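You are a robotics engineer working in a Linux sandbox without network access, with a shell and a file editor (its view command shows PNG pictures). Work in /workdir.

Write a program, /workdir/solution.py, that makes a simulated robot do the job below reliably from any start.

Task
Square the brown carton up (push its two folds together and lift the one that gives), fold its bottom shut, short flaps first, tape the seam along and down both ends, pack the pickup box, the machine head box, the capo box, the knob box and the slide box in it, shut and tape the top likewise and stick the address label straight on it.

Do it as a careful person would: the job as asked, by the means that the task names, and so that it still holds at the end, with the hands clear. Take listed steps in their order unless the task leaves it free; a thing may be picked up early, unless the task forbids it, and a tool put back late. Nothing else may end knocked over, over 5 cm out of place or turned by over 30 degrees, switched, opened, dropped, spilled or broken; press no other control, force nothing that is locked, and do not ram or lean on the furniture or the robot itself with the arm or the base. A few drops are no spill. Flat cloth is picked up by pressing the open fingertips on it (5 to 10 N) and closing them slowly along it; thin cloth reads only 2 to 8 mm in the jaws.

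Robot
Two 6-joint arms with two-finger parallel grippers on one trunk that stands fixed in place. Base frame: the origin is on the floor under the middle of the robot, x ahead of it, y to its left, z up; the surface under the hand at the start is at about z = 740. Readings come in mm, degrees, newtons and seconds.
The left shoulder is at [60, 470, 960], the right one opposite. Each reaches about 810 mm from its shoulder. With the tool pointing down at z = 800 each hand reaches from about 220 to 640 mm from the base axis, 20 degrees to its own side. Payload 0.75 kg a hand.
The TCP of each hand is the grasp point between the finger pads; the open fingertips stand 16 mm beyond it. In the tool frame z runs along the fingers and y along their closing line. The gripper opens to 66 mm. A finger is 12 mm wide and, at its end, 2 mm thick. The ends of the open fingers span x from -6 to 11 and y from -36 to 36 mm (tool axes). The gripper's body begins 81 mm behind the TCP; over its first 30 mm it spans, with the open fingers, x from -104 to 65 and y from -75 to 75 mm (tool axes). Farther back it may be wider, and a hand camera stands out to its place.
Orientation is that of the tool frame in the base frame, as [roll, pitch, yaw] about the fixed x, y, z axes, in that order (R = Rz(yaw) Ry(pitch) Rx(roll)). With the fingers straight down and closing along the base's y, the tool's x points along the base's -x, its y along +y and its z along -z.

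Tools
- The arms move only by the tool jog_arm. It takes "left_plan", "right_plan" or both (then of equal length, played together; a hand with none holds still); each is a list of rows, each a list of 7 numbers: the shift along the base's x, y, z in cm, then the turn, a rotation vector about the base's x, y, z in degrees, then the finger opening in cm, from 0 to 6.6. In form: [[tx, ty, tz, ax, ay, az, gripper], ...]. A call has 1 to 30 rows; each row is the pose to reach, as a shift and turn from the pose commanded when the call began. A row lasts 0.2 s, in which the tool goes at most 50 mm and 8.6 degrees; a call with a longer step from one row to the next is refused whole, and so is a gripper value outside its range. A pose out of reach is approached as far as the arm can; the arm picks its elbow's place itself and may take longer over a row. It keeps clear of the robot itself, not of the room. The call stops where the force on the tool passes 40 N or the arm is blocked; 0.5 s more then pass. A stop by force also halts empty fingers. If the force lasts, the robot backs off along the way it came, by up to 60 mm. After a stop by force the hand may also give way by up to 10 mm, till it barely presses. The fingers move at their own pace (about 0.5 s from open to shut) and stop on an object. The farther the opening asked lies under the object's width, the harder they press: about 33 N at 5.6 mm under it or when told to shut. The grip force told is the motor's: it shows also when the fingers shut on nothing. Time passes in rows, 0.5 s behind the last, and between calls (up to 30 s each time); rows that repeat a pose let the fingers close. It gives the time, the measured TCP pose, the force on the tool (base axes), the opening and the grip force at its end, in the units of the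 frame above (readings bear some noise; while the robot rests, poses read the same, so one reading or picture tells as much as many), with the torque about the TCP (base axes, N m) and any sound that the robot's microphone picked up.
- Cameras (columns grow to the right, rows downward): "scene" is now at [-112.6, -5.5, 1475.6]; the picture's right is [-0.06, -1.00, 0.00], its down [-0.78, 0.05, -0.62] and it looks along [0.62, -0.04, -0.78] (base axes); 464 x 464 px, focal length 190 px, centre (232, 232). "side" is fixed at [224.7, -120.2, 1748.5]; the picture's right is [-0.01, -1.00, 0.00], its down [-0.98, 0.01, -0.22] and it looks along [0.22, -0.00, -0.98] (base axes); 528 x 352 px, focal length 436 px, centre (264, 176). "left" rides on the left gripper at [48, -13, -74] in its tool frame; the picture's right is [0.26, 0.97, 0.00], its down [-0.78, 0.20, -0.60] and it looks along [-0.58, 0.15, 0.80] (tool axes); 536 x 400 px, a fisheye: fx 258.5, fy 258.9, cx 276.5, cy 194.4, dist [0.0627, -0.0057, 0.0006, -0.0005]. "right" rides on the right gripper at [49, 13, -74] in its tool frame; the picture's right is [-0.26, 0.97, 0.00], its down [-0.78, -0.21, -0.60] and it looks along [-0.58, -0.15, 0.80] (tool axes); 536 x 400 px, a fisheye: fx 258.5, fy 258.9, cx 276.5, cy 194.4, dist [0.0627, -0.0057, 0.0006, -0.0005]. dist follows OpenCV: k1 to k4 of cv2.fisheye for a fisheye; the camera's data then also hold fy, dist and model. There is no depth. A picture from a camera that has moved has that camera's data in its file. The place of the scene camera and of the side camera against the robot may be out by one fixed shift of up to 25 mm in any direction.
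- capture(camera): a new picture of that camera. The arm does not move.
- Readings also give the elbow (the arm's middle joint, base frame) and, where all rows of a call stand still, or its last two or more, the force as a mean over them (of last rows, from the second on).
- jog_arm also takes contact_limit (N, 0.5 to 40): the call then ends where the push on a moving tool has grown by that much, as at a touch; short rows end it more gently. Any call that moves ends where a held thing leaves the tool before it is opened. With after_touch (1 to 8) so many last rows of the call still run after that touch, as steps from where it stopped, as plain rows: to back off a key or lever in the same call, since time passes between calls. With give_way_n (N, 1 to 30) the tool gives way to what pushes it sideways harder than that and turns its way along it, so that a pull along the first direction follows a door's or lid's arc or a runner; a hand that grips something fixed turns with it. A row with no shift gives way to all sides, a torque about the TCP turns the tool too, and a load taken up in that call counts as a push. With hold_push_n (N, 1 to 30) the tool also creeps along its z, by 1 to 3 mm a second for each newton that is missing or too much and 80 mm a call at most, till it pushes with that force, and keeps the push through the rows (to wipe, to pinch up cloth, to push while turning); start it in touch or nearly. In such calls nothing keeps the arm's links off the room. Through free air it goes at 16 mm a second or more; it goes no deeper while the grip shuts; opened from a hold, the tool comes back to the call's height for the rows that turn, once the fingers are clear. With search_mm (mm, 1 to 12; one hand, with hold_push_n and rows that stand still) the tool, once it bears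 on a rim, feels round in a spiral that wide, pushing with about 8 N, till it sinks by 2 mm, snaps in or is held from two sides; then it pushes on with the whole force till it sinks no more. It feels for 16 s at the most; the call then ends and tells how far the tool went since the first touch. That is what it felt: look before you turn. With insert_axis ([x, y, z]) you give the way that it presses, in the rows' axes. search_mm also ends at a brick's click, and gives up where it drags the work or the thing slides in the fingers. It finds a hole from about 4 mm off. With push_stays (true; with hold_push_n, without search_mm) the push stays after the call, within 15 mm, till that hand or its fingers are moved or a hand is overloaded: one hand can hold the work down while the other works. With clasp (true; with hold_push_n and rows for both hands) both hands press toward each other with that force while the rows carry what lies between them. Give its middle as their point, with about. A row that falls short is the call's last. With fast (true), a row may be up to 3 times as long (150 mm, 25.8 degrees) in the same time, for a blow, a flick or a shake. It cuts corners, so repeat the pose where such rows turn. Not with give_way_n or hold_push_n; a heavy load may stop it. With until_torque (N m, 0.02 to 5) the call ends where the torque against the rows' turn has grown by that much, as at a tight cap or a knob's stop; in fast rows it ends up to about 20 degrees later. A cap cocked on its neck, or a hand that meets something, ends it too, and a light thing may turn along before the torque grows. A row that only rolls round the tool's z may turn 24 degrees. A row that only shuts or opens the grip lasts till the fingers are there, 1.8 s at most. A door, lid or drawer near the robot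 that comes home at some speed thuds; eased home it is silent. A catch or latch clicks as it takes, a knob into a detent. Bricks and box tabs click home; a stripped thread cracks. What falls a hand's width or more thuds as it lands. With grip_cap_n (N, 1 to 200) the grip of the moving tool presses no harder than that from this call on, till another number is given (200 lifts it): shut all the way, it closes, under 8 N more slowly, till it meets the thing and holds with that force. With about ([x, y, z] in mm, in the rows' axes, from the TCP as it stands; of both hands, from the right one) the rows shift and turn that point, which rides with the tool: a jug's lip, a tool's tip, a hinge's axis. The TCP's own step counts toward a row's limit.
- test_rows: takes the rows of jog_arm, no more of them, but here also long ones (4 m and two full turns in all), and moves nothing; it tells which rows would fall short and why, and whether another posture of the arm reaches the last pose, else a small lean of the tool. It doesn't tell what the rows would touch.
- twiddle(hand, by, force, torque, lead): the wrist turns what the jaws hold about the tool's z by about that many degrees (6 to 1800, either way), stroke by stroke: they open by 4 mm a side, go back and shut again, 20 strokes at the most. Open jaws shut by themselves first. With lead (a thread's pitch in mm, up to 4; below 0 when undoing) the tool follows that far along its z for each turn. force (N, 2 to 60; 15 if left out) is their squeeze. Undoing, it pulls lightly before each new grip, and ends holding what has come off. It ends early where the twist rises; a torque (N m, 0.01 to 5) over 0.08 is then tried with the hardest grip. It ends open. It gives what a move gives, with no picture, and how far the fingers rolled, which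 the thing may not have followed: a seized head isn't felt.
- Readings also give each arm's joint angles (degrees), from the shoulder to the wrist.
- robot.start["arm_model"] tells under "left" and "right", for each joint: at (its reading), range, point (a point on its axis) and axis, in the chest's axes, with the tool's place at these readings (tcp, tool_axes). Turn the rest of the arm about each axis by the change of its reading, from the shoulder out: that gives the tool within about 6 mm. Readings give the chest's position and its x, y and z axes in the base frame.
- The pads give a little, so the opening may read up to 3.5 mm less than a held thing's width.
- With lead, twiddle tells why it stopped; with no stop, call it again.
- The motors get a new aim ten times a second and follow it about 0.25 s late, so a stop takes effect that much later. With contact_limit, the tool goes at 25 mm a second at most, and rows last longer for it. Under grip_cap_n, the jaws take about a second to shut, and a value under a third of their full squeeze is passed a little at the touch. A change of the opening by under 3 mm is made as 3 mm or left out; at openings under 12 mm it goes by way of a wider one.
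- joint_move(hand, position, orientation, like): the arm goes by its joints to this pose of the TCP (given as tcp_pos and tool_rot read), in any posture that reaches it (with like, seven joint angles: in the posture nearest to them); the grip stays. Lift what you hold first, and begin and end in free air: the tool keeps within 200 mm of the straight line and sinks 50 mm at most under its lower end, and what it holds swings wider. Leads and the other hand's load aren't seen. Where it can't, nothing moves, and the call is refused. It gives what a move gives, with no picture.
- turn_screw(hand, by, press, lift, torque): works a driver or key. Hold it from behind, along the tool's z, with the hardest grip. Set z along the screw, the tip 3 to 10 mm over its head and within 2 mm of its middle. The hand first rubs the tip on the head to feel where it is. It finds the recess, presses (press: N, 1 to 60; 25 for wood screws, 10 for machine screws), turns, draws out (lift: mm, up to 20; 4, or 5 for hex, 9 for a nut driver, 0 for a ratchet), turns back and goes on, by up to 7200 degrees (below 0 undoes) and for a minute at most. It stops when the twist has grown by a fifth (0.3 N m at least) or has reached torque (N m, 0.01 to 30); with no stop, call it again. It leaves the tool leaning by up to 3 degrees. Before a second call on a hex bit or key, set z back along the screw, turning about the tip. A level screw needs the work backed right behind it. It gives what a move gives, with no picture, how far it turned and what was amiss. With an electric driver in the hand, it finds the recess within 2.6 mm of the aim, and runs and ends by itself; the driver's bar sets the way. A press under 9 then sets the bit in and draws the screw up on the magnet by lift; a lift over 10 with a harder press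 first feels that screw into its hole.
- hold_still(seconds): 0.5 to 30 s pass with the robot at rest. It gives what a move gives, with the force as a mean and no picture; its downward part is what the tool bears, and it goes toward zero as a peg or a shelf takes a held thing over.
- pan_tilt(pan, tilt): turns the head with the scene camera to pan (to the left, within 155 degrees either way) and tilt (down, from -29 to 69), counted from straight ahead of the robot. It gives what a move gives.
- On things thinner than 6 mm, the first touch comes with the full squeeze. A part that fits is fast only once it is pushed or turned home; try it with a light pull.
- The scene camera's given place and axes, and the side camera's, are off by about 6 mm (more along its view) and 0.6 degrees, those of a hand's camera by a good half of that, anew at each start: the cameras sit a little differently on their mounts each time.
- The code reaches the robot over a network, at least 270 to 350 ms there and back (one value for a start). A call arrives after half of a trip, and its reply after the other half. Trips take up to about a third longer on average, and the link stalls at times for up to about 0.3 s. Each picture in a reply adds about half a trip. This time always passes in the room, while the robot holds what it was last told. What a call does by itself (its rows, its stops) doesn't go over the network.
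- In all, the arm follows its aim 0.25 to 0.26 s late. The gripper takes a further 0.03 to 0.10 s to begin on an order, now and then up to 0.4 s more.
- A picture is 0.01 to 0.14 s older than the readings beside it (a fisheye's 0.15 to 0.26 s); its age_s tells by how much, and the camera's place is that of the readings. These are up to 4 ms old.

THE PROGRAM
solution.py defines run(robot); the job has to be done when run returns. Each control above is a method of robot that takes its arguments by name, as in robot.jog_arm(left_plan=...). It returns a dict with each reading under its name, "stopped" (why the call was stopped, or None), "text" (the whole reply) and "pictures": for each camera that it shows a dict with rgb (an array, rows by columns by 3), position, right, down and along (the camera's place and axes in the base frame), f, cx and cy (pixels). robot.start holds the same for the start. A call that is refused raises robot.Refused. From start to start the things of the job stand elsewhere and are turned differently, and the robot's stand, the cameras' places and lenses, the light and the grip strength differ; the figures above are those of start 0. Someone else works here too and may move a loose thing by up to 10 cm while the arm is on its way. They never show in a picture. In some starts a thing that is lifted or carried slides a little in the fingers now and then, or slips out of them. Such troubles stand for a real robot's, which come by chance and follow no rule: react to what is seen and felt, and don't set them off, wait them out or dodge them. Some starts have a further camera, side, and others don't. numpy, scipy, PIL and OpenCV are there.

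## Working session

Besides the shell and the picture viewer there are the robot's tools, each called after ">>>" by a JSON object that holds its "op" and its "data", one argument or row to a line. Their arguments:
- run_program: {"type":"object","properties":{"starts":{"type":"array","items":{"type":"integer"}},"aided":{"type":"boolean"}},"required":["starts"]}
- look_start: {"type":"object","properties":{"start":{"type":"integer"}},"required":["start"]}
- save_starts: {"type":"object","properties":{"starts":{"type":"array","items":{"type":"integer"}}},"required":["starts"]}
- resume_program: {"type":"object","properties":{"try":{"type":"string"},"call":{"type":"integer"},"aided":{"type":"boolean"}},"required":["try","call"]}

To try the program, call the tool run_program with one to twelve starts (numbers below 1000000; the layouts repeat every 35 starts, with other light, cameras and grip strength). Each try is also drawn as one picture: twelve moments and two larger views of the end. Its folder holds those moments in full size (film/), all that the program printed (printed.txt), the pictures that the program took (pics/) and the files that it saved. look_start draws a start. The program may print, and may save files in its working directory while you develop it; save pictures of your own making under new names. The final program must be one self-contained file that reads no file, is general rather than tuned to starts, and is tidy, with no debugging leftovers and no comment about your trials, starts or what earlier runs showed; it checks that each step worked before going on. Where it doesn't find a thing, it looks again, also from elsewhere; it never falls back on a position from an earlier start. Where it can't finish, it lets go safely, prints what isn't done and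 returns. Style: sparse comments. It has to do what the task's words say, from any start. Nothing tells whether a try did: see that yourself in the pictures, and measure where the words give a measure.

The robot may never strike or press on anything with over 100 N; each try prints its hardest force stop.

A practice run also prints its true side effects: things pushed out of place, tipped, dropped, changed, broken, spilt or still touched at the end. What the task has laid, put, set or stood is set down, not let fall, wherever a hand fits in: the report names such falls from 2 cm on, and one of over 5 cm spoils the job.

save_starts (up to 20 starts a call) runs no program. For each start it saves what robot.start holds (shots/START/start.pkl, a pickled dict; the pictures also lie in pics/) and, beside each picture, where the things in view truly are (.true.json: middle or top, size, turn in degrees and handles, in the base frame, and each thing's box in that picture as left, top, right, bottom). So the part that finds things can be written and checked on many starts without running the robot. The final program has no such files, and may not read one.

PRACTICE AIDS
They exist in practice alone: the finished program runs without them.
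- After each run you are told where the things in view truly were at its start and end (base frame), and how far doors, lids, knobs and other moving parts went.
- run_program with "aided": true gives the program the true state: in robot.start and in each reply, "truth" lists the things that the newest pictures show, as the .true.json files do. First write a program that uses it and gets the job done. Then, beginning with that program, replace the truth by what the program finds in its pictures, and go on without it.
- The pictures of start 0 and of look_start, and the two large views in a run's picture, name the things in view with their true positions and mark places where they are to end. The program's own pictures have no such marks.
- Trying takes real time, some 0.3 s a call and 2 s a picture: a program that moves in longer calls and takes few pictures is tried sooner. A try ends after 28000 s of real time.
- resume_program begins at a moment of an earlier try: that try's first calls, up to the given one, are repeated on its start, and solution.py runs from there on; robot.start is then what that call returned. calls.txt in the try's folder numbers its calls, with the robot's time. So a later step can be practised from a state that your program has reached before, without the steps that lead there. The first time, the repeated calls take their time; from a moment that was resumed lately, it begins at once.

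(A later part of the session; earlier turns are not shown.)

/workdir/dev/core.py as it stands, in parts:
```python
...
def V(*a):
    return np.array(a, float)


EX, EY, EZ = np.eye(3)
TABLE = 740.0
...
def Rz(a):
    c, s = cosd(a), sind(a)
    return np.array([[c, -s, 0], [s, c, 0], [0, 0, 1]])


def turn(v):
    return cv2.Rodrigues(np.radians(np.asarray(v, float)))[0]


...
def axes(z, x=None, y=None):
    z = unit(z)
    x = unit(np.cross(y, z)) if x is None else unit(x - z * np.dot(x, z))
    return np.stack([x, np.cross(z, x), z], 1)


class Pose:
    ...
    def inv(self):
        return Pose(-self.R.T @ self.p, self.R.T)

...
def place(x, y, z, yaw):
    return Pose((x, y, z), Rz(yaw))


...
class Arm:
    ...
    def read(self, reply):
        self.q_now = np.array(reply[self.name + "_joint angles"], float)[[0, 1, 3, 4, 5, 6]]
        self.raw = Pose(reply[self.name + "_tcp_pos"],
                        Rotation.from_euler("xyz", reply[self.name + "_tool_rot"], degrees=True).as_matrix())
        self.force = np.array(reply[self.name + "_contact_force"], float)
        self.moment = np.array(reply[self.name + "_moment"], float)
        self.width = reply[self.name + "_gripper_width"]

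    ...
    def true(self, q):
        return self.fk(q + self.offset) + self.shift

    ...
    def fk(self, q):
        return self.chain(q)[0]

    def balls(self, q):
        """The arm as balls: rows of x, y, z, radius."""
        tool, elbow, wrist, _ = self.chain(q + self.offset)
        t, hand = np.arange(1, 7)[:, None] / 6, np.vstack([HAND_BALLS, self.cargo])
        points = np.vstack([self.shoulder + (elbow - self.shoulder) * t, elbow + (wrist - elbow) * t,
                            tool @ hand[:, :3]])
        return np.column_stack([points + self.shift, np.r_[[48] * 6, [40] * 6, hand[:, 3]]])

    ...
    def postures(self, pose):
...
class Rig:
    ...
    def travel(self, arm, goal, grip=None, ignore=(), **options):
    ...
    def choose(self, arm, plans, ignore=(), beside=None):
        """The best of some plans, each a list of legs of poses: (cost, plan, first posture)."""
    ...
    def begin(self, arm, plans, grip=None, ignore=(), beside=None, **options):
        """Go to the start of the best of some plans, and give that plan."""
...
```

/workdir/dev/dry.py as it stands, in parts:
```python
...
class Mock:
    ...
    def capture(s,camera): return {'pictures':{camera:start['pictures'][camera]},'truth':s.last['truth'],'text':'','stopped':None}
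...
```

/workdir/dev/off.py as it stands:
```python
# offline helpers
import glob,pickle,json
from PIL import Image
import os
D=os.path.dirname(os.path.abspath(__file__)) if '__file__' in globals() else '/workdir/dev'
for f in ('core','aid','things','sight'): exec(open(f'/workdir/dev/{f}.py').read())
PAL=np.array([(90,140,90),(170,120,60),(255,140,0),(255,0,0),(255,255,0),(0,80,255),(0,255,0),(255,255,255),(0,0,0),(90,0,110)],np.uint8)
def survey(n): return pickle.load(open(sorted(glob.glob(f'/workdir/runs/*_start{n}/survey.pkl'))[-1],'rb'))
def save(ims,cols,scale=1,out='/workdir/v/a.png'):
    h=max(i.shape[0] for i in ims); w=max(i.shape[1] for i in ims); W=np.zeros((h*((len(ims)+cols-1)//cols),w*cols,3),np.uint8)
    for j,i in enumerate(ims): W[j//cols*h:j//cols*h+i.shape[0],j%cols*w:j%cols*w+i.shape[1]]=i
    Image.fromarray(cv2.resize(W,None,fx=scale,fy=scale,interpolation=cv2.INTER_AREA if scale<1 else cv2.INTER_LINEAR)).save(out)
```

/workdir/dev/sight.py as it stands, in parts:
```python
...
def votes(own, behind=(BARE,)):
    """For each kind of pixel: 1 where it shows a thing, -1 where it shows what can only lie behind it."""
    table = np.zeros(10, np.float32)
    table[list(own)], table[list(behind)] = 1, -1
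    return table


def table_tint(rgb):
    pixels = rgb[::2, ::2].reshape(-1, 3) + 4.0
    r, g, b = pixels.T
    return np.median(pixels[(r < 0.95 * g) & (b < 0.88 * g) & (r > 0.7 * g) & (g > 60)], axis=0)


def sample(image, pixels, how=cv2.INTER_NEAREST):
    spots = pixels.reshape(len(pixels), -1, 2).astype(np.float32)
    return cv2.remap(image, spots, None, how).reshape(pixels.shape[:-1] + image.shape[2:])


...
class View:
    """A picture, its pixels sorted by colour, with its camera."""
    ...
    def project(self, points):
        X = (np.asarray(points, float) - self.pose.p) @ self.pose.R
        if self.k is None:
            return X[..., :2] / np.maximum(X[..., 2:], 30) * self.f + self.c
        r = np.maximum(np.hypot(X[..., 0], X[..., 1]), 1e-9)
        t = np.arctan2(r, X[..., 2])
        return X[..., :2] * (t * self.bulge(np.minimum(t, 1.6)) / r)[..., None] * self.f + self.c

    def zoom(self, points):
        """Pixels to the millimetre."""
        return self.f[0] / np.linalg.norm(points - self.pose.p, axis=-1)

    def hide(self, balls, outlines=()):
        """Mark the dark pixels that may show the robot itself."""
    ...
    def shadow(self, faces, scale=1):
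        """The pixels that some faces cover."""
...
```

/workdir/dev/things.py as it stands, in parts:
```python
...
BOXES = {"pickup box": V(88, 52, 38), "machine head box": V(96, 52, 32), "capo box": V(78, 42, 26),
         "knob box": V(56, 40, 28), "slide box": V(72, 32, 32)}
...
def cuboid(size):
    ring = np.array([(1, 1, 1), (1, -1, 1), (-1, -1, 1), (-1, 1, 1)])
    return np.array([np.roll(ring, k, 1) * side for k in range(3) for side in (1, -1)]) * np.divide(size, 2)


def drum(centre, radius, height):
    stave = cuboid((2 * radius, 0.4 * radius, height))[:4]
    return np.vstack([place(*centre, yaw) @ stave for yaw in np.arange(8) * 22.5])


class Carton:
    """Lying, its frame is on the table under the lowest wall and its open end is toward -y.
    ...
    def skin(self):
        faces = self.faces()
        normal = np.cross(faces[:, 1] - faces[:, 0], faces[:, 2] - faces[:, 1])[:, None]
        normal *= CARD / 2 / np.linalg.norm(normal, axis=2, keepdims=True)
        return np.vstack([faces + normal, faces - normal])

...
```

```bash
cd /workdir/dev; cat > eyes.py <<'E'


# ---------------------------------------------------------------- finding the things

CARTON_VOTES = votes([BROWN], (BARE, PALE))
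LABEL_VOTES = votes([PALE], (BARE, DARK, BROWN, ORANGE))
GUN_VOTES = votes([RED, ORANGE])
FINGER_VOTES = votes([DARK, HIDDEN], range(DARK))
BOX_VOTES = dict(zip(BOXES, (votes([kind]) for kind in (DARK, RED, BLUE, YELLOW, GREEN))))
FINGERTIP = np.array([(-1.5, 0, 16), (8.7, 0.2, 16), (14.8, 15.5, -16), (-12.2, 2.7, -16)])
GRID = np.dstack(np.meshgrid(np.arange(150.0, 900, 5), np.arange(-900.0, 600, 5), [0.0], indexing="ij"))
CAMERAS = ("scene", "side", "left", "right")
# How far the cameras' mounts, and the arms' joints and feet, may be off.
ERRORS = np.r_[[12, 12, 12, .5, .5, .5] * 2, [3, 3, 3, .25, .25, .25] * 2, [.8, .8, .8, 2.5, 2.5, 2.5, 4, 4, 4] * 2]


def slid(pose, x):
    return pose @ place(x[0], x[1], 0, x[2])


def both_fingers(points, opening):
    return np.array([(points + EY * opening / 2) * V(1, side, 1) for side in (1, -1)])


def tally(views, vote, z):
    """A map of the table: the mean vote of the views on each point at a height."""
    total, count = 0.0, 0.5
    for view in views:
        kind = sample(view.kind + 1, view.project(GRID + EZ * z))
        total = total + np.r_[0, vote][kind]
        count = count + ((kind > 0) & (kind != HIDDEN + 1))
    return total / count


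def peaks(chart, size, count):
    """The places on a map that stand out most as blobs of a size."""
    chart = ndimage.gaussian_filter(chart, size / 20) - ndimage.gaussian_filter(np.maximum(chart, 0), size / 6)
    tops = chart == ndimage.maximum_filter(chart, int(size / 5))
    return GRID[tops][np.argsort(-chart[tops])[:count]]


def locate(shape, vote, guesses, views, reaches=(16, 9, 5, 3, 3)):
    """The best match of a thing that rests on something, from some first guesses: (pose, outline met, outline missed)."""
    def match(guess, reaches):
        x, met, missed = fit(lambda x: [(slid(guess, x) @ shape, vote)], V(25, 25, 15), views, reaches)
        return slid(guess, x), met, missed
    if len(guesses) > 1:
        guesses = [max((match(guess, reaches[:-1]) for guess in guesses), key=lambda m: m[1] - m[2])[0]]
    return match(guesses[0], reaches)


class Eyes:
    def __init__(self, rig):
        self.rig, self.room, self.arms = rig, rig.room, {arm.name: arm for arm in rig.arms}
        pictures = rig.robot.start["pictures"]
        self.tints = {name: table_tint(picture["rgb"]) for name, picture in pictures.items()}
        self.fixed = [name for name in CAMERAS[:2] if name in pictures]
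        self.lens = {name: arm.raw.inv() @ V(*pictures[name]["position"]) for name, arm in self.arms.items()}
        self.mounts = {name: Pose() for name in CAMERAS}
        self.boxes, self.sizes = {}, dict(BOXES)
        self.carton = self.label = self.gun = self.gun_home = self.free = None

    def see(self, *names):
        views = []
        for name in names:
            view = View(name, self.rig.robot.capture(camera=name)["pictures"][name], self.tints[name])
            fingers, arm = (), self.arms.get(name)
            if arm:
                view.q, view.opening, view.tool = arm.q_now, arm.width, arm.raw
                fingers = arm.now @ both_fingers(FINGER, arm.width)
            self.seat(view)
            view.hide(np.vstack([other.balls(other.q_now)[:11 if other is arm else None] for other in self.rig.arms]), fingers)
            views.append(view)
        return views

    def seat(self, view):
        view.pose = view.given @ self.mounts[view.name]
        if view.name in self.arms:
            arm = self.arms[view.name]
            view.pose = arm.true(view.q) @ arm.fk(view.q).inv() @ view.pose

    def eye(self, arm):
        return arm.aim @ self.lens[arm.name]

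    def facing(self, arm, eye, target, roll):
        """The tool pose that puts a hand's camera at a point, with the target clear of the fingers."""
        sight = Pose(self.lens[arm.name], axes(V(-0.3, 0.08 * arm.side, 0.95), x=EX))
        return Pose(eye, axes(target - eye, x=-EZ) @ Rz(roll)) @ sight.inv()

    def aim(self, arm, target, eyes):
        rolls = (0, 30, -30, 60, -60, 90, -90, 135, -135, 180)
        self.rig.begin(arm, [[[self.facing(arm, eye, target, roll)]] for eye in eyes for roll in rolls], 66)

    # -- the survey

    def tour(self, arm, targets, dice):
        """Pictures from a hand in many postures."""
        low, high = (V(200, -40, 990), V(500, 380, 1130)) if arm.side > 0 else (V(200, -620, 990), V(520, -60, 1130))
        other, views = self.rig.other(arm), []
        for _ in range(400):
            eye, target = dice.uniform(low, high), targets[len(views) % len(targets)]
            if len(views) < 9 and np.linalg.norm(eye - target) < 480:
                pose = self.facing(arm, eye, target, 100 * len(views) + dice.uniform(-40, 40))
                cost, _, q = self.rig.choose(arm, [[[pose]]], (), other.balls(other.q))
                if cost < 8:
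                    self.rig.travel(arm, q, 66)
                    views += self.see(arm.name)
        return views

    def adjust(self, x, views):
        self.mounts = {name: Pose(x[k:k + 3], turn(x[k + 3:k + 6])) for name, k in zip(CAMERAS, range(0, 24, 6))}
        for arm, k in zip(self.rig.arms, (24, 33)):
            arm.offset, arm.shift = x[k:k + 6], x[k + 6:k + 9]
        for view in views:
            self.seat(view)

    def calibrate(self, views, things, reaches, errors):
        """Fit the errors of the cameras and arms, and the places of some things: (pose, shape, votes) each."""
        closeups = [copy(view) for name in self.arms for view in [view for view in views if view.name == name][::3]]
        tips = [(view, Pose(V(0, 0, 5000 * (k + 1))) @ view.tool.inv() @ view.given) for k, view in enumerate(closeups)]

        def model(x):
            self.adjust(x, views)
            for view, mount in tips:
                view.pose = mount @ self.mounts[view.name]
            return [(slid(pose, x[42 + 3 * k:]) @ shape, vote) for k, (pose, shape, vote) in enumerate(things)]
        x, met, missed = fit(model, np.r_[ERRORS, [20, 20, 5] * len(things)], views, reaches, np.r_[errors, [0] * 3 * len(things)])
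        return x[:42], [slid(thing[0], x[42 + 3 * k:]) for k, thing in enumerate(things)], met / (met + missed + 1)
E
cat > v5.py <<'E'
exec(open('/workdir/dev/off.py').read()); exec(open('/workdir/dev/eyes.py').read())
from copy import copy
def load(n):
    start,shots=survey(n); R=type('R',(),{})(); R.start=start; rig=Rig(R); E=Eyes(rig); views=[]; T={}
    for name,pic,qs,ws,tr in shots[:-2]:
        for a,q,w in zip(rig.arms,qs,ws): a.q_now,a.width,a.raw=q,w,a.fk(q)
        R.capture=lambda camera:{'pictures':{name:pic}}; views+=E.see(name); views[-1].rgb=pic['rgb']; T.update({t['name']:t for t in tr})
    return E,views,T
def overlay(v,shapes,scale=2,crop=None):
    im=cv2.resize(v.rgb,None,fx=scale,fy=scale,interpolation=cv2.INTER_CUBIC)
    for f in shapes: m=v.shadow(f,scale); im[cv2.morphologyEx(m,cv2.MORPH_GRADIENT,np.ones((2,2),np.uint8))>0]=(0,255,255)
    if crop:
        c=(v.project(shapes[0].mean((0,1)))*scale).astype(int); im=np.pad(im,((crop,crop),(crop,crop),(0,0))); c=np.clip(c,0,np.array(im.shape[1::-1])-2*crop); im=im[c[1]:c[1]+2*crop,c[0]:c[0]+2*crop]
    return im
E
cat > v6.py <<'E'
exec(open('/workdir/dev/v5.py').read())
ims=[]
for n in (8,17,29,24,1):
    E,views,T=load(n); t=T['brown carton inside']; F=place(*t['top'][:2],TABLE,t['yaw'])@Pose((0,44,0)); flat=Carton(Pose(),skew=2).skin()
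    x,(F1,),q=E.calibrate(views,[(F,flat,CARTON_VOTES)],(50,35,20,10,5),np.zeros(42))
    things=[(F1,flat,CARTON_VOTES)]+[(F1@F.inv()@place(*T[k]['centre'],T[k]['yaw']),cuboid(BOXES[k]),BOX_VOTES[k]) for k in BOXES]
    x,P,q=E.calibrate(views,things,(10,5,3,3),x); G=P[0]@F.inv()@place(*T['red tape gun']['centre'],T['red tape gun']['yaw'])
    gun=lambda y: np.vstack([drum(V(25,7,0)+y[:3],54+y[3],50+y[4]),place(*(V(-93.5,-18.4,0)+y[5:8]),y[8])@cuboid(V(119,24,32)+y[9:12])])
    y,g,b=fit(lambda y:[(G@gun(y),GUN_VOTES)],np.ones(12)*8,views,(12,8,5,3,3)); print(n,round(q,2),round(g),round(b),y+V(25,7,0,54,50,-93.5,-18.4,0,0,119,24,32))
    if n in(8,17):
        near=sorted(views,key=lambda v:np.linalg.norm(v.project(G.p)-V(270,90))/200-v.zoom(G.p))[:3]; ims+=[overlay(v,[G@gun(y)],2,240) for v in near]
save(ims,3)
E
python3 v6.py
```

```text
8 0.96 559 24 [ 34.4   7.4  -1.4  53.6  48.7 -90.5 -18.1  -1.   -0.5 129.3  21.4  28.8]
17 0.97 402 51 [ 34.9   9.4   0.   53.4  48.8 -89.6 -17.   -0.9  -0.5 127.8  18.6  31.3]
29 0.95 469 43 [ 34.8   8.2  -0.8  53.4  48.7 -89.6 -17.8  -1.4  -0.3 128.7  18.2  31.8]
24 0.89 506 73 [ 33.   10.8  -0.3  53.9  47.5 -90.7 -13.7  -1.3  -1.1 125.8  19.6  30.2]
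1 0.94 527 36 [ 38.9  10.8   0.4  53.6  49.4 -86.2 -17.7  -0.2   0.7 129.4  21.1  29.7]
```

View /workdir/v/a.png

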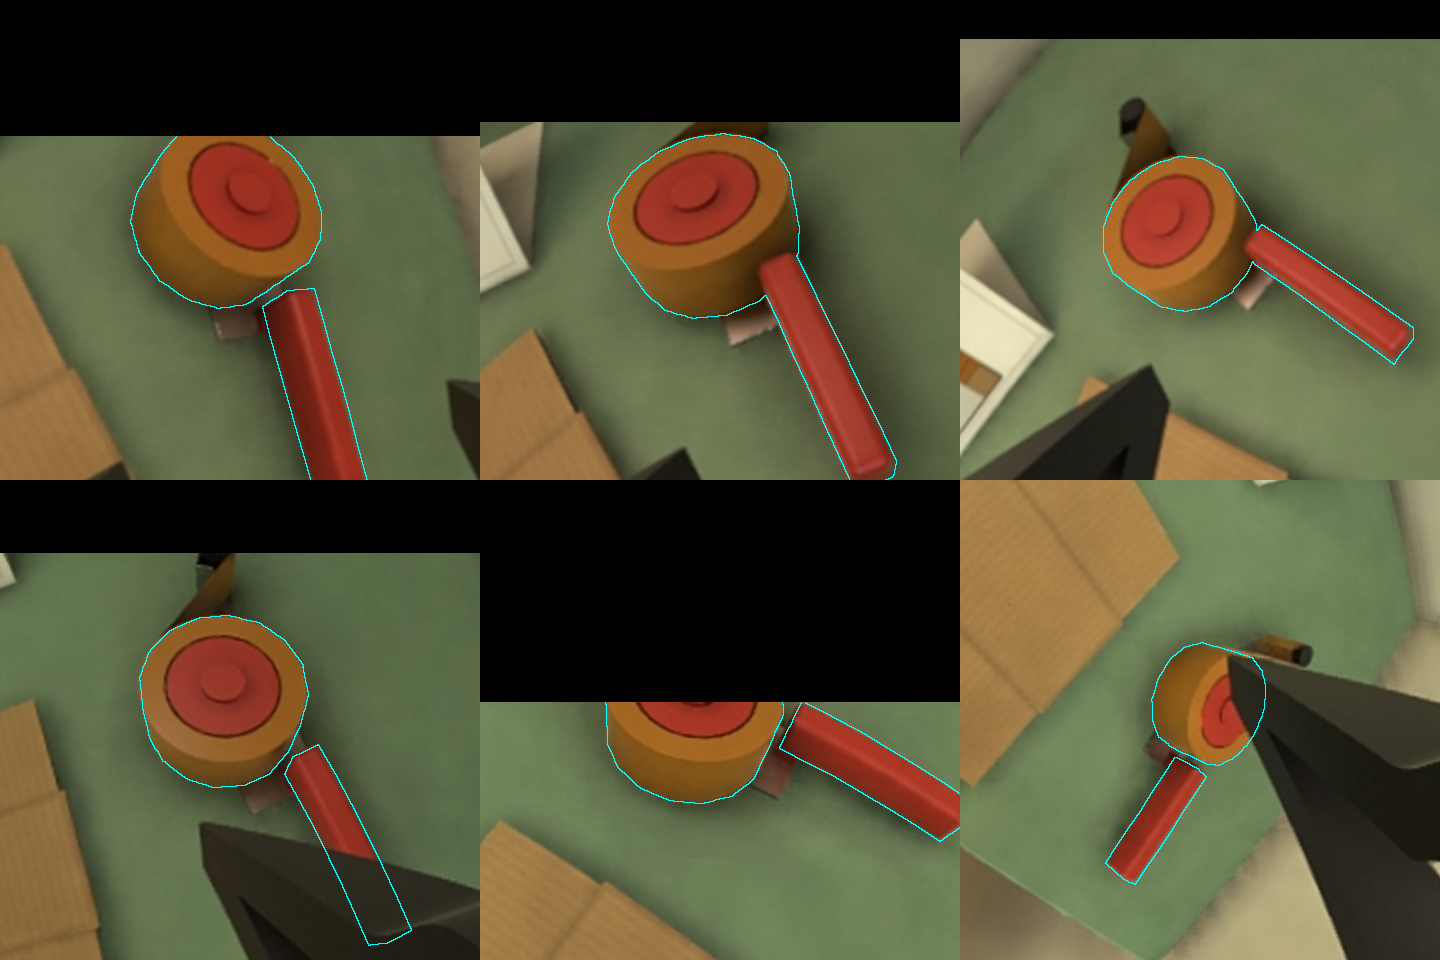

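```bash
cd /workdir; ls; ls dev; wc -l dev/*.py; cat dev/core.py
```

```text
__pycache__
dev
pics
runs
shots
solution.py
start0
v
aid.py
base.py
cam.py
cart.py
ck.py
clasp.py
col.py
core.py
d.sh
dbg.py
dry.py
eyes.py
f1.py
f2.py
f3.py
f4.py
feas.py
first.py
flap.py
gunlib.py
gunpos.py
job.py
kin.py
l.sh
lay.py
lib0.py
mk.sh
mont.py
off.py
old
ortho.py
p.sh
pics.sh
plans.py
q.sh
sight.py
stub.py
t1.py
t2.py
t3.py
t4.py
t5.py
t6.py
things.py
tl.sh
v1.py
v2.py
v3.py
v4.py
v5.py
v6.py
    88 dev/aid.py
   593 dev/base.py
    24 dev/cam.py
    15 dev/cart.py
     8 dev/ck.py
    22 dev/clasp.py
    35 dev/col.py
   510 dev/core.py
     1 dev/dbg.py
    48 dev/dry.py
   128 dev/eyes.py
    24 dev/f1.py
     6 dev/f2.py
     8 dev/f3.py
    17 dev/f4.py
    19 dev/feas.py
     1 dev/first.py
    52 dev/flap.py
    15 dev/gunlib.py
    15 dev/gunpos.py
   576 dev/job.py
    32 dev/kin.py
    30 dev/lay.py
    48 dev/lib0.py
    18 dev/mont.py
    12 dev/off.py
    17 dev/ortho.py
   241 dev/plans.py
   153 dev/sight.py
    73 dev/stub.py
     4 dev/t1.py
     4 dev/t2.py
    12 dev/t3.py
    12 dev/t4.py
     5 dev/t5.py
    29 dev/t6.py
    77 dev/things.py
    10 dev/v1.py
    48 dev/v2.py
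    17 dev/v3.py
    21 dev/v4.py
    14 dev/v5.py
    12 dev/v6.py
  3094 total
import re
import time

import cv2
import numpy as np
from scipy import ndimage
from scipy.optimize import least_squares, minimize
from scipy.spatial.transform import Rotation


class Trouble(Exception):
    """A step failed in a way that the program can't mend."""


class Mishap(Trouble):
    """A move ended early; the step may be tried again."""


# ---------------------------------------------------------------- geometry

def V(*a):
    return np.array(a, float)


EX, EY, EZ = np.eye(3)
TABLE = 740.0


def unit(v):
    v = np.asarray(v, float)
    return v / np.linalg.norm(v)


def sind(a):
    return np.sin(np.radians(a))


def cosd(a):
    return np.cos(np.radians(a))


def wrap(a, period=360.0):
    return (a + period / 2) % period - period / 2


def heading(v):
    return np.degrees(np.arctan2(v[1], v[0]))


def Rx(a):
    c, s = cosd(a), sind(a)
    return np.array([[1, 0, 0], [0, c, -s], [0, s, c]])


def Ry(a):
    c, s = cosd(a), sind(a)
    return np.array([[c, 0, s], [0, 1, 0], [-s, 0, c]])


def Rz(a):
    c, s = cosd(a), sind(a)
    return np.array([[c, -s, 0], [s, c, 0], [0, 0, 1]])


def turn(v):
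    return cv2.Rodrigues(np.radians(np.asarray(v, float)))[0]


def turn_of(R):
    return Rotation.from_matrix(R).as_rotvec(degrees=True)


def axes(z, x=None, y=None):
    z = unit(z)
    x = unit(np.cross(y, z)) if x is None else unit(x - z * np.dot(x, z))
    return np.stack([x, np.cross(z, x), z], 1)


class Pose:
    def __init__(self, p=(0, 0, 0), R=np.eye(3)):
        self.p, self.R = np.array(p, float), np.array(R, float)

    def __matmul__(self, other):
        if isinstance(other, Pose):
            return Pose(self.p + self.R @ other.p, self.R @ other.R)
        return np.asarray(other, float) @ self.R.T + self.p

    def __add__(self, shift):
        return Pose(self.p + shift, self.R)

    def __sub__(self, shift):
        return Pose(self.p - shift, self.R)

    @property
    def yaw(self):
        return heading(self.R[:, 0])

    def inv(self):
        return Pose(-self.R.T @ self.p, self.R.T)

    def toward(self, other, t):
        return Pose(self.p + (other.p - self.p) * t, turn(turn_of(other.R @ self.R.T) * t) @ self.R)

    def gap(self, other):
        return np.linalg.norm(other.p - self.p), np.linalg.norm(turn_of(other.R @ self.R.T))

    def turned(self, by, about):
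        R = turn(by)
        return Pose(about + R @ (self.p - about), R @ self.R)


def place(x, y, z, yaw):
    return Pose((x, y, z), Rz(yaw))


def pointing(head, lean, roll=0.0):
    """Tool axes: fingers leaning from straight down toward a heading, rolled about themselves."""
    return Rz(head) @ Ry(180 - lean) @ Rz(roll)


def tip(point, R):
    """The tool pose that has the middle of the fingertips at a point."""
    return Pose(point - R[:, 2] * 16, R)


def finger(point, R, side, opening=66.0):
    """The tool pose that has one fingertip, the one toward a side, at a point."""
    return tip(point - R[:, 1] * np.sign(R[:, 1] @ side) * (opening / 2 + 1), R)


def resting(point, R, opening):
    """The tool pose that has the fingertips' lowest edge level with a point and their foremost edge over it."""
    corners = np.array([[x, y * (opening / 2 + 2), 16] for x in (-6, 6) for y in (-1, 1)]) @ R.T
    ahead, low = unit(R[:, 2] * V(1, 1, 0)), corners[:, 2].min()
    return Pose(point - EZ * low - ahead * (corners[corners[:, 2] < low + 12] @ ahead).max(), R)


# ---------------------------------------------------------------- arms

UPPER, FORE, HAND, CRANK = 305.85, 300.0, 199.8, 11.23
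Q_LOW, Q_HIGH = V(-173, -102, 26, -172, -102, -171), V(173, 71, 175, 172, 123, 171)
SAG = V(0, 0.567, 0.245, 2.19, 1.02, 3.0)
STICTION = V(0.19, 0.45, 0.32, 0.15, 0.26, 0.3)
HAND_BALLS = np.array([[0, 0, -160, 42], [0, 0, -120, 42], [0, 50, -96, 34], [0, -50, -96, 34], [-83, 0, -125, 34],
                       [-45, 0, -110, 26], [52, 0, -76, 22], [0, 0, -55, 34], [0, 0, -22, 18], [2, 0, 6, 10]], float)


def clearance(a, b):
    return (np.linalg.norm(a[:, None, :3] - b[None, :, :3], axis=2) - a[:, None, 3] - b[None, :, 3]).min()


def dense(poses, step=25.0, swing=6.0):
    out = poses[:1]
    for a, b in zip(poses, poses[1:]):
        count = max(1, int(np.ceil(max(np.divide(a.gap(b), (step, swing))))))
        out += [a.toward(b, (i + 1) / count) for i in range(count)]
    return out


def gauge(blocks):
    """For blocks given as (pose, size): a function that tells how far each of some balls is from the nearest."""
    p, R, half = (np.array(a) for a in zip(*((pose.p, pose.R, np.divide(size, 2)) for pose, size in blocks)))

    def gaps(balls):
        d = np.abs((balls[None, :, :3] - p[:, None]) @ R) - half[:, None]
        return (np.linalg.norm(np.maximum(d, 0), axis=2) + np.minimum(d.max(2), 0)).min(0) - balls[:, 3]
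    return gaps


class Room(dict):
    """What the arms must keep off, as named blocks."""

    def __init__(self):
        super().__init__(table=(Pose((500, 0, TABLE - 100)), (1400, 3000, 200)),
                         stand=(Pose((-130, 0, 730)), (600, 1400, 200)), mast=(Pose((-130, 0, 1200)), (120, 120, 800)))

    def gauge(self, ignore=()):
        return gauge([block for name, block in self.items() if not name.startswith(ignore)])


class Arm:
    def __init__(self, name, start):
        self.name = name
        self.side = 1.0 if name == "left" else -1.0
        self.shoulder = V(60, 470 * self.side, 960)
        self.offset, self.shift = np.zeros(6), np.zeros(3)
        self.way, self.trim = np.zeros(6), np.zeros(6)
        self.load, self.cargo, self.astray = 0.0, np.zeros((0, 4)), False
        self.read(start)
        self.grip = 0.0 if start[name + '_grip_force'] > 5 else min(self.width, 66.0)
        self.q = self.q_now
        self.sent = self.fk(self.q + self.lead(self.q, self.way))

    def read(self, reply):
        self.q_now = np.array(reply[self.name + "_joint angles"], float)[[0, 1, 3, 4, 5, 6]]
        self.raw = Pose(reply[self.name + "_tcp_pos"],
                        Rotation.from_euler("xyz", reply[self.name + "_tool_rot"], degrees=True).as_matrix())
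        self.force = np.array(reply[self.name + "_contact_force"], float)
        self.moment = np.array(reply[self.name + "_moment"], float)
        self.width = reply[self.name + "_gripper_width"]

    @property
    def now(self):
        return self.true(self.q_now) @ self.fk(self.q_now).inv() @ self.raw

    @property
    def aim(self):
        return self.true(self.q)

    def true(self, q):
        return self.fk(q + self.offset) + self.shift

    def chain(self, q):
        s = -self.side
        A = Rz(s * q[0])
        elbow = self.shoulder + A @ Ry(q[1] + CRANK) @ EZ * UPPER
        B = A @ Ry(q[1] + q[2] - 90)
        wrist = elbow + B[:, 0] * FORE
        C = B @ Rx(s * q[3])
        D = C @ Ry(q[4]) @ Rx(s * q[5])
        spin = np.array([s * EZ, A[:, 1], A[:, 1], s * B[:, 0], C[:, 1], s * D[:, 0]])
        return Pose(wrist + D[:, 0] * HAND, D @ Ry(90)), elbow, wrist, spin

    def fk(self, q):
        return self.chain(q)[0]

    def balls(self, q):
        """The arm as balls: rows of x, y, z, radius."""
        tool, elbow, wrist, _ = self.chain(q + self.offset)
        t, hand = np.arange(1, 7)[:, None] / 6, np.vstack([HAND_BALLS, self.cargo])
        points = np.vstack([self.shoulder + (elbow - self.shoulder) * t, elbow + (wrist - elbow) * t,
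                            tool @ hand[:, :3]])
        return np.column_stack([points + self.shift, np.r_[[48] * 6, [40] * 6, hand[:, 3]]])

    def elbow_room(self, balls):
        """How far the hand keeps off the arm's own foot and upper arm."""
        out = np.linalg.norm(balls[10:, :2] - self.shoulder[:2], axis=1) + np.maximum(balls[10:, 2] - 1020, 0) / 2
        return min((out - balls[10:, 3]).min() - 108, clearance(balls[12:], balls[:4]) + 20)

    def postures(self, pose):
        raw = pose - self.shift
        s = -self.side
        d = raw.p - raw.R[:, 2] * HAND - self.shoulder
        r, D = np.hypot(d[0], d[1]), np.linalg.norm(d)
        if D > UPPER + FORE - 1 or r < 60:
            return []
        a = np.degrees(np.arctan2(r, d[2]) - np.arccos((UPPER ** 2 + D * D - FORE ** 2) / (2 * UPPER * D)))
        f = np.degrees(np.arctan2(UPPER * cosd(a) - d[2], r - UPPER * sind(a)))
        M = (Rz(heading(d)) @ Ry(f)).T @ raw.R @ Ry(-90)
        found = []
        for k in (1, -1):
            q = V(s * heading(d), a - CRANK, f + 90 - a + CRANK,
                  s * np.degrees(np.arctan2(k * M[1, 0], -k * M[2, 0])),
                  k * np.degrees(np.arccos(np.clip(M[0, 0], -1, 1))),
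                  s * np.degrees(np.arctan2(k * M[0, 1], k * M[0, 2]))) - self.offset
            if np.all(q >= Q_LOW) and np.all(q <= Q_HIGH):
                found.append(q)
        return found

    def ik(self, pose, near):
        return min(self.postures(pose), key=lambda q: np.abs(q - near).max(), default=None)

    def lead(self, q, way):
        """What to add to the joint angles so that the soft, sticky joints come to rest at q."""
        tool, elbow, wrist, spin = self.chain(q)
        pivots = np.array([self.shoulder, self.shoulder, elbow, wrist, wrist, wrist])
        lever = lambda p: np.cross(spin, p - pivots)[:, 2] / 1000
        moment = (1 + self.load) * lever(tool.p) + 3.65 * lever(wrist) - 0.038 * np.cross(spin, tool.R[:, 0])[:, 2]
        moment[1] += 1.56 * lever(elbow)[1]
        sag = -moment * SAG
        return self.trim - sag + way * (STICTION + 0.56 * np.abs(sag))

    def follow(self, poses, start=None):
        """Joint angles along poses, or None where the arm can't follow them in one posture."""
        q, path = self.q if start is None else start, []
        for pose in poses:
            nxt = self.ik(pose, q)
            if nxt is None or np.abs(nxt - q).max() > 45:
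                return None
            path.append(nxt)
            q = nxt
        return path


class Rig:
    def __init__(self, robot):
        self.robot = robot
        self.left, self.right = Arm("left", robot.start), Arm("right", robot.start)
        self.arms = (self.left, self.right)
        self.reply = robot.start
        self.room, self.sounds = Room(), []
        self.dice = np.random.default_rng(0)

    def other(self, arm):
        return self.right if arm is self.left else self.left

    def take(self, reply):
        self.reply = reply
        self.sounds += [line for line in reply["text"].split("\n") if "heard" in line]
        for arm in self.arms:
            arm.read(reply)
        return reply

    def resync(self, arm):
        """After a stop, what the motors are told is known only roughly."""
        arm.q, arm.astray = arm.q_now, True
        arm.sent = arm.fk(arm.q + arm.lead(arm.q, arm.way))

    def by_joints(self, arm, q):
        """A short move in joint space, which also makes the command known again after a stop."""
        arm.trim, way = np.zeros(6), np.clip(arm.way + (q - arm.q) / 0.15, -1, 1)
        pose = arm.fk(q + arm.lead(q, way))
        try:
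            self.take(self.robot.joint_move(
                hand=arm.name, position=pose.p.tolist(), like=np.insert(q, 2, 0).tolist(),
                orientation=Rotation.from_matrix(pose.R).as_euler("xyz", degrees=True).tolist()))
        except self.robot.Refused as e:
            log('JOINT MOVE refused', e)
            return False
        arm.q, arm.way, arm.sent, arm.astray = q, way, pose, False
        return True

    def play(self, tracks, carrying=False, **options):
        """Run joint tracks {arm: [(q, grip)]} of one length. Tells why they stopped, if they did."""
        last, steps = {arm: (arm.q, arm.way, arm.sent, arm.grip) for arm in tracks}, []
        for goals in zip(*tracks.values()):
            step = {}
            for arm, (q, grip) in zip(tracks, goals):
                way = np.clip(last[arm][1] + (q - last[arm][0]) / 0.15, -1, 1)
                step[arm] = (q, way, arm.fk(q + arm.lead(q, way)), grip)
            parts = int(max(max(np.divide(last[arm][2].gap(step[arm][2]), (48, 8.3))) for arm in tracks)) + 1
            steps += [{arm: (q, way, last[arm][2].toward(pose, (i + 1) / parts), grip)
                       for arm, (q, way, pose, grip) in step.items()} for i in range(parts)]
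            last = step
        for first in range(0, len(steps), 30):
            batch = steps[first:first + 30]
            plans = {arm.name + "_plan": [[*((pose.p - arm.sent.p) / 10).tolist(),
                                           *turn_of(pose.R @ arm.sent.R.T).tolist(), float(grip) / 10]
                                          for _, _, pose, grip in (step[arm] for step in batch)] for arm in tracks}
            reply = self.take(self.robot.jog_arm(**plans, **options))
            stop = reply["stopped"]
            for arm in tracks:
                arm.q, arm.way, arm.sent, arm.grip = batch[-1][arm]
                if arm.name + " hand out of reach" in reply["text"]:
                    stop = stop or "out of reach"
            if stop:
                for arm in self.arms if "measured one" in stop and "force" in stop else tracks:
                    self.resync(arm)
                log('STOP', stop, [l for l in reply['text'].split('\n') if 'reach' in l])
                row = re.search(r"row (\d+).*left the tool", stop)
                if row and not carrying:
                    rest = steps[first + int(row.group(1)):] or steps[-1:]
                    return self.play({arm: [(step[arm][0], step[arm][3]) for step in rest] for arm in tracks}, **options)
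                return stop
        return None

    def move(self, ways, step=25.0, swing=6.0, **options):
        """Straight moves through way points: {arm: [pose or (pose, grip)]}, the lists of one length."""
        ways = {arm: way if isinstance(way, list) else [way] for arm, way in ways.items()}
        at = {arm: (arm.aim, arm.grip) for arm in ways}
        poses, grips = {arm: [] for arm in ways}, {arm: [] for arm in ways}
        for k in range(len(next(iter(ways.values())))):
            goal = {arm: way[k] if isinstance(way[k], tuple) else (way[k], at[arm][1]) for arm, way in ways.items()}
            count = max(1, *(int(np.ceil(max(np.divide(at[arm][0].gap(goal[arm][0]), (step, swing))) - 1e-6))
                             for arm in ways))
            for arm in ways:
                poses[arm] += [at[arm][0].toward(goal[arm][0], (i + 1) / count) for i in range(count)]
                grips[arm] += [goal[arm][1]] * count
            at = goal
        tracks = {}
        for arm in ways:
            path = arm.follow(poses[arm])
            if path is None:
                raise Mishap(f"the {arm.name} arm can't reach {np.round(poses[arm][-1].p)}")
            tracks[arm] = list(zip(path, grips[arm]))
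        stop = self.play(tracks, **options)
        if stop:
            raise Mishap(stop)

    def rate(self, arm, poses, ignore=(), beside=None):
        """The best way for an arm along poses: (cost, joint path). The cost is infinite where there is none."""
        poses, gap, best = dense(poses), self.room.gauge(ignore), (np.inf, None)
        for first in arm.postures(poses[0]):
            path = arm.follow(poses, first)
            if path is None:
                continue
            Q = np.array(path)
            shapes = [arm.balls(q) for q in path[::2] + path[-1:]]
            balls = np.vstack(shapes)
            free = min(gap(balls).min(), np.inf if beside is None else clearance(balls, beside) + 10,
                       *map(arm.elbow_room, shapes))
            slack = min((Q - Q_LOW).min(), (Q_HIGH - Q).min())
            jerk = np.abs(np.diff(Q, axis=0)).max(initial=0)
            if free > -4 and slack > 4 and jerk < 25:
                cost = (max(0, 20 - free) + max(0, 15 - slack) + max(0, jerk - 10) + max(0, 20 - np.abs(Q[:, 4]).min()) / 2
                        + np.abs(first - arm.q).max() / 60)
                best = min(best, (cost, path), key=lambda b: b[0])
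        return best

    def route(self, arm, goal, ignore=()):
        """Joint way points to a posture, clear of the room and the other arm."""
        gap, beside = self.room.gauge(ignore), self.other(arm).balls(self.other(arm).q)

        def free(q):
            balls = arm.balls(q)
            return min(gap(balls).min(), clearance(balls, beside), arm.elbow_room(balls))

        def legs(a, b):
            # The rolls can't be steered while the wrist is nearly straight.
            if a[4] * b[4] > 0 and (abs(a[3] - b[3]) < 6 or min(abs(a[4]), abs(b[4])) > 18):
                return [[b]]
            bent = lambda q, like: np.r_[q[:4], np.copysign(max(q[4] * np.sign(like[4]), 22), like[4]), q[5]]
            return [[bent(a, like), bent(b, like), b] for like in (a, b)]

        ends = [(q, free(q)) for q in (arm.q, goal)]

        def passable(a, b):
            for t in np.linspace(0, 1, int(np.abs((b - a) * V(1, 1, 1, 0.5, 0.5, 0.3)).max() / 2.5) + 2)[1:]:
                q = a + (b - a) * t
                need = min(20, *(room - 3 + np.abs(q - end).max() / 2 for end, room in ends))
                if np.any(q < Q_LOW) or np.any(q > Q_HIGH) or free(q) < need:
                    return False
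            return True

        def through(stops):
            way = [arm.q]
            for stop in stops:
                leg = next((leg for leg in legs(way[-1], stop) if all(map(passable, way[-1:] + leg, leg))), None)
                if leg is None:
                    return None
                way += leg
            return way[1:]

        raised = lambda q, by: q - V(0, by, 0, 0, 0, 0)
        tries = [[goal]] + [[raised(arm.q, a), raised(goal, b), goal]
                            for a, b in ((12, 12), (0, 25), (25, 0), (25, 25), (40, 40))]
        for k in range(300):
            if k >= len(tries):
                jolt = lambda: self.dice.normal(0, 1, 6) * V(20, 15, 20, 25, 30, 30)
                tries.append([raised(arm.q, 25) + jolt(), raised(goal, 25) + jolt(), goal])
            way = through(tries[k])
            if way:
                return way
        raise Trouble(f"the {arm.name} arm finds no free way")

    def travel(self, arm, goal, grip=None, ignore=(), **options):
        grip = arm.grip if grip is None else grip
        for _ in range(3):
            track, at, stop, arm.trim = [], arm.q, None, np.zeros(6)
            for q in self.route(arm, goal, ignore):
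                if q[4] * at[4] < 0:
                    stop, track = track and self.play({arm: track}, **options), []
                    if stop:
                        break
                    if self.by_joints(arm, q):
                        at = q
                probe = [arm.fk(at + (q - at) * t) for t in np.linspace(0, 1, 13)]
                steps = np.array([a.gap(b) for a, b in zip(probe, probe[1:])]).max(0) * 12
                count = int(np.ceil(max(steps[0] / 32, steps[1] / 6.5, np.abs(q - at).max() / 9) - 1e-3))
                track += [(at + (q - at) * (i + 1) / count, grip) for i in range(count)]
                at = q
            if not stop and (track or grip != arm.grip):
                stop = self.play({arm: track or [(goal, grip)]}, **options)
            if np.abs(arm.q_now - goal).max() < 12 and not stop:
                if arm.astray:
                    self.by_joints(arm, goal)
                return
            log('TRAVEL MISS', arm.name, stop, arm.q_now, goal)
            if np.abs(arm.q_now - arm.q).max() > 12:
                self.resync(arm)
        raise Mishap(f"the {arm.name} arm doesn't get where it is sent")

    def choose(self, arm, plans, ignore=(), beside=None):
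        """The best of some plans, each a list of legs of poses: (cost, plan, first posture)."""
        best = (np.inf, None, None)
        for k, plan in enumerate(plans):
            cost, path = self.rate(arm, sum(plan, []), ignore, beside)
            if cost + 0.1 * k < best[0]:
                best = (cost + 0.1 * k, plan, path[0])
            if best[0] < 2.5 + 0.1 * k:
                break
        return best

    def begin(self, arm, plans, grip=None, ignore=(), beside=None, **options):
        """Go to the start of the best of some plans, and give that plan."""
        other = self.other(arm)
        cost, plan, first = self.choose(arm, plans, ignore, other.balls(other.q) if beside is None else beside)
        log('begin', arm.name, round(cost, 1), plan and [i for i, p in enumerate(plans) if p is plan], len(plans), first)
        if plan is None:
            raise Mishap(f"the {arm.name} arm can't work at {np.round(plans[0][-1][-1].p)}")
        self.travel(arm, first, grip, **options)
        return plan

    def settle(self, *arms, within=1.5, tries=3):
        """Take out what is left between the aim and the reading. For free air only."""
        for _ in range(tries):
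            off = [arm for arm in arms if arm.now.gap(arm.aim)[0] > within or arm.now.gap(arm.aim)[1] > 1.0]
            if not off:
                return
            for arm in off:
                miss = arm.q - arm.q_now
                miss[np.abs(miss) < 0.07] = 0
                arm.trim = np.clip(arm.trim + 0.8 * miss, -4, 4)
                arm.way = np.where(miss == 0, arm.way, np.sign(miss))
            self.play({arm: [(arm.q, arm.grip)] for arm in off})

    def fingers(self, arm, grip, **options):
        arm.grip = grip
        self.take(self.robot.jog_arm(**{arm.name + "_plan": [[0, 0, 0, 0, 0, 0, grip / 10]]}, **options))
        return arm.width
```

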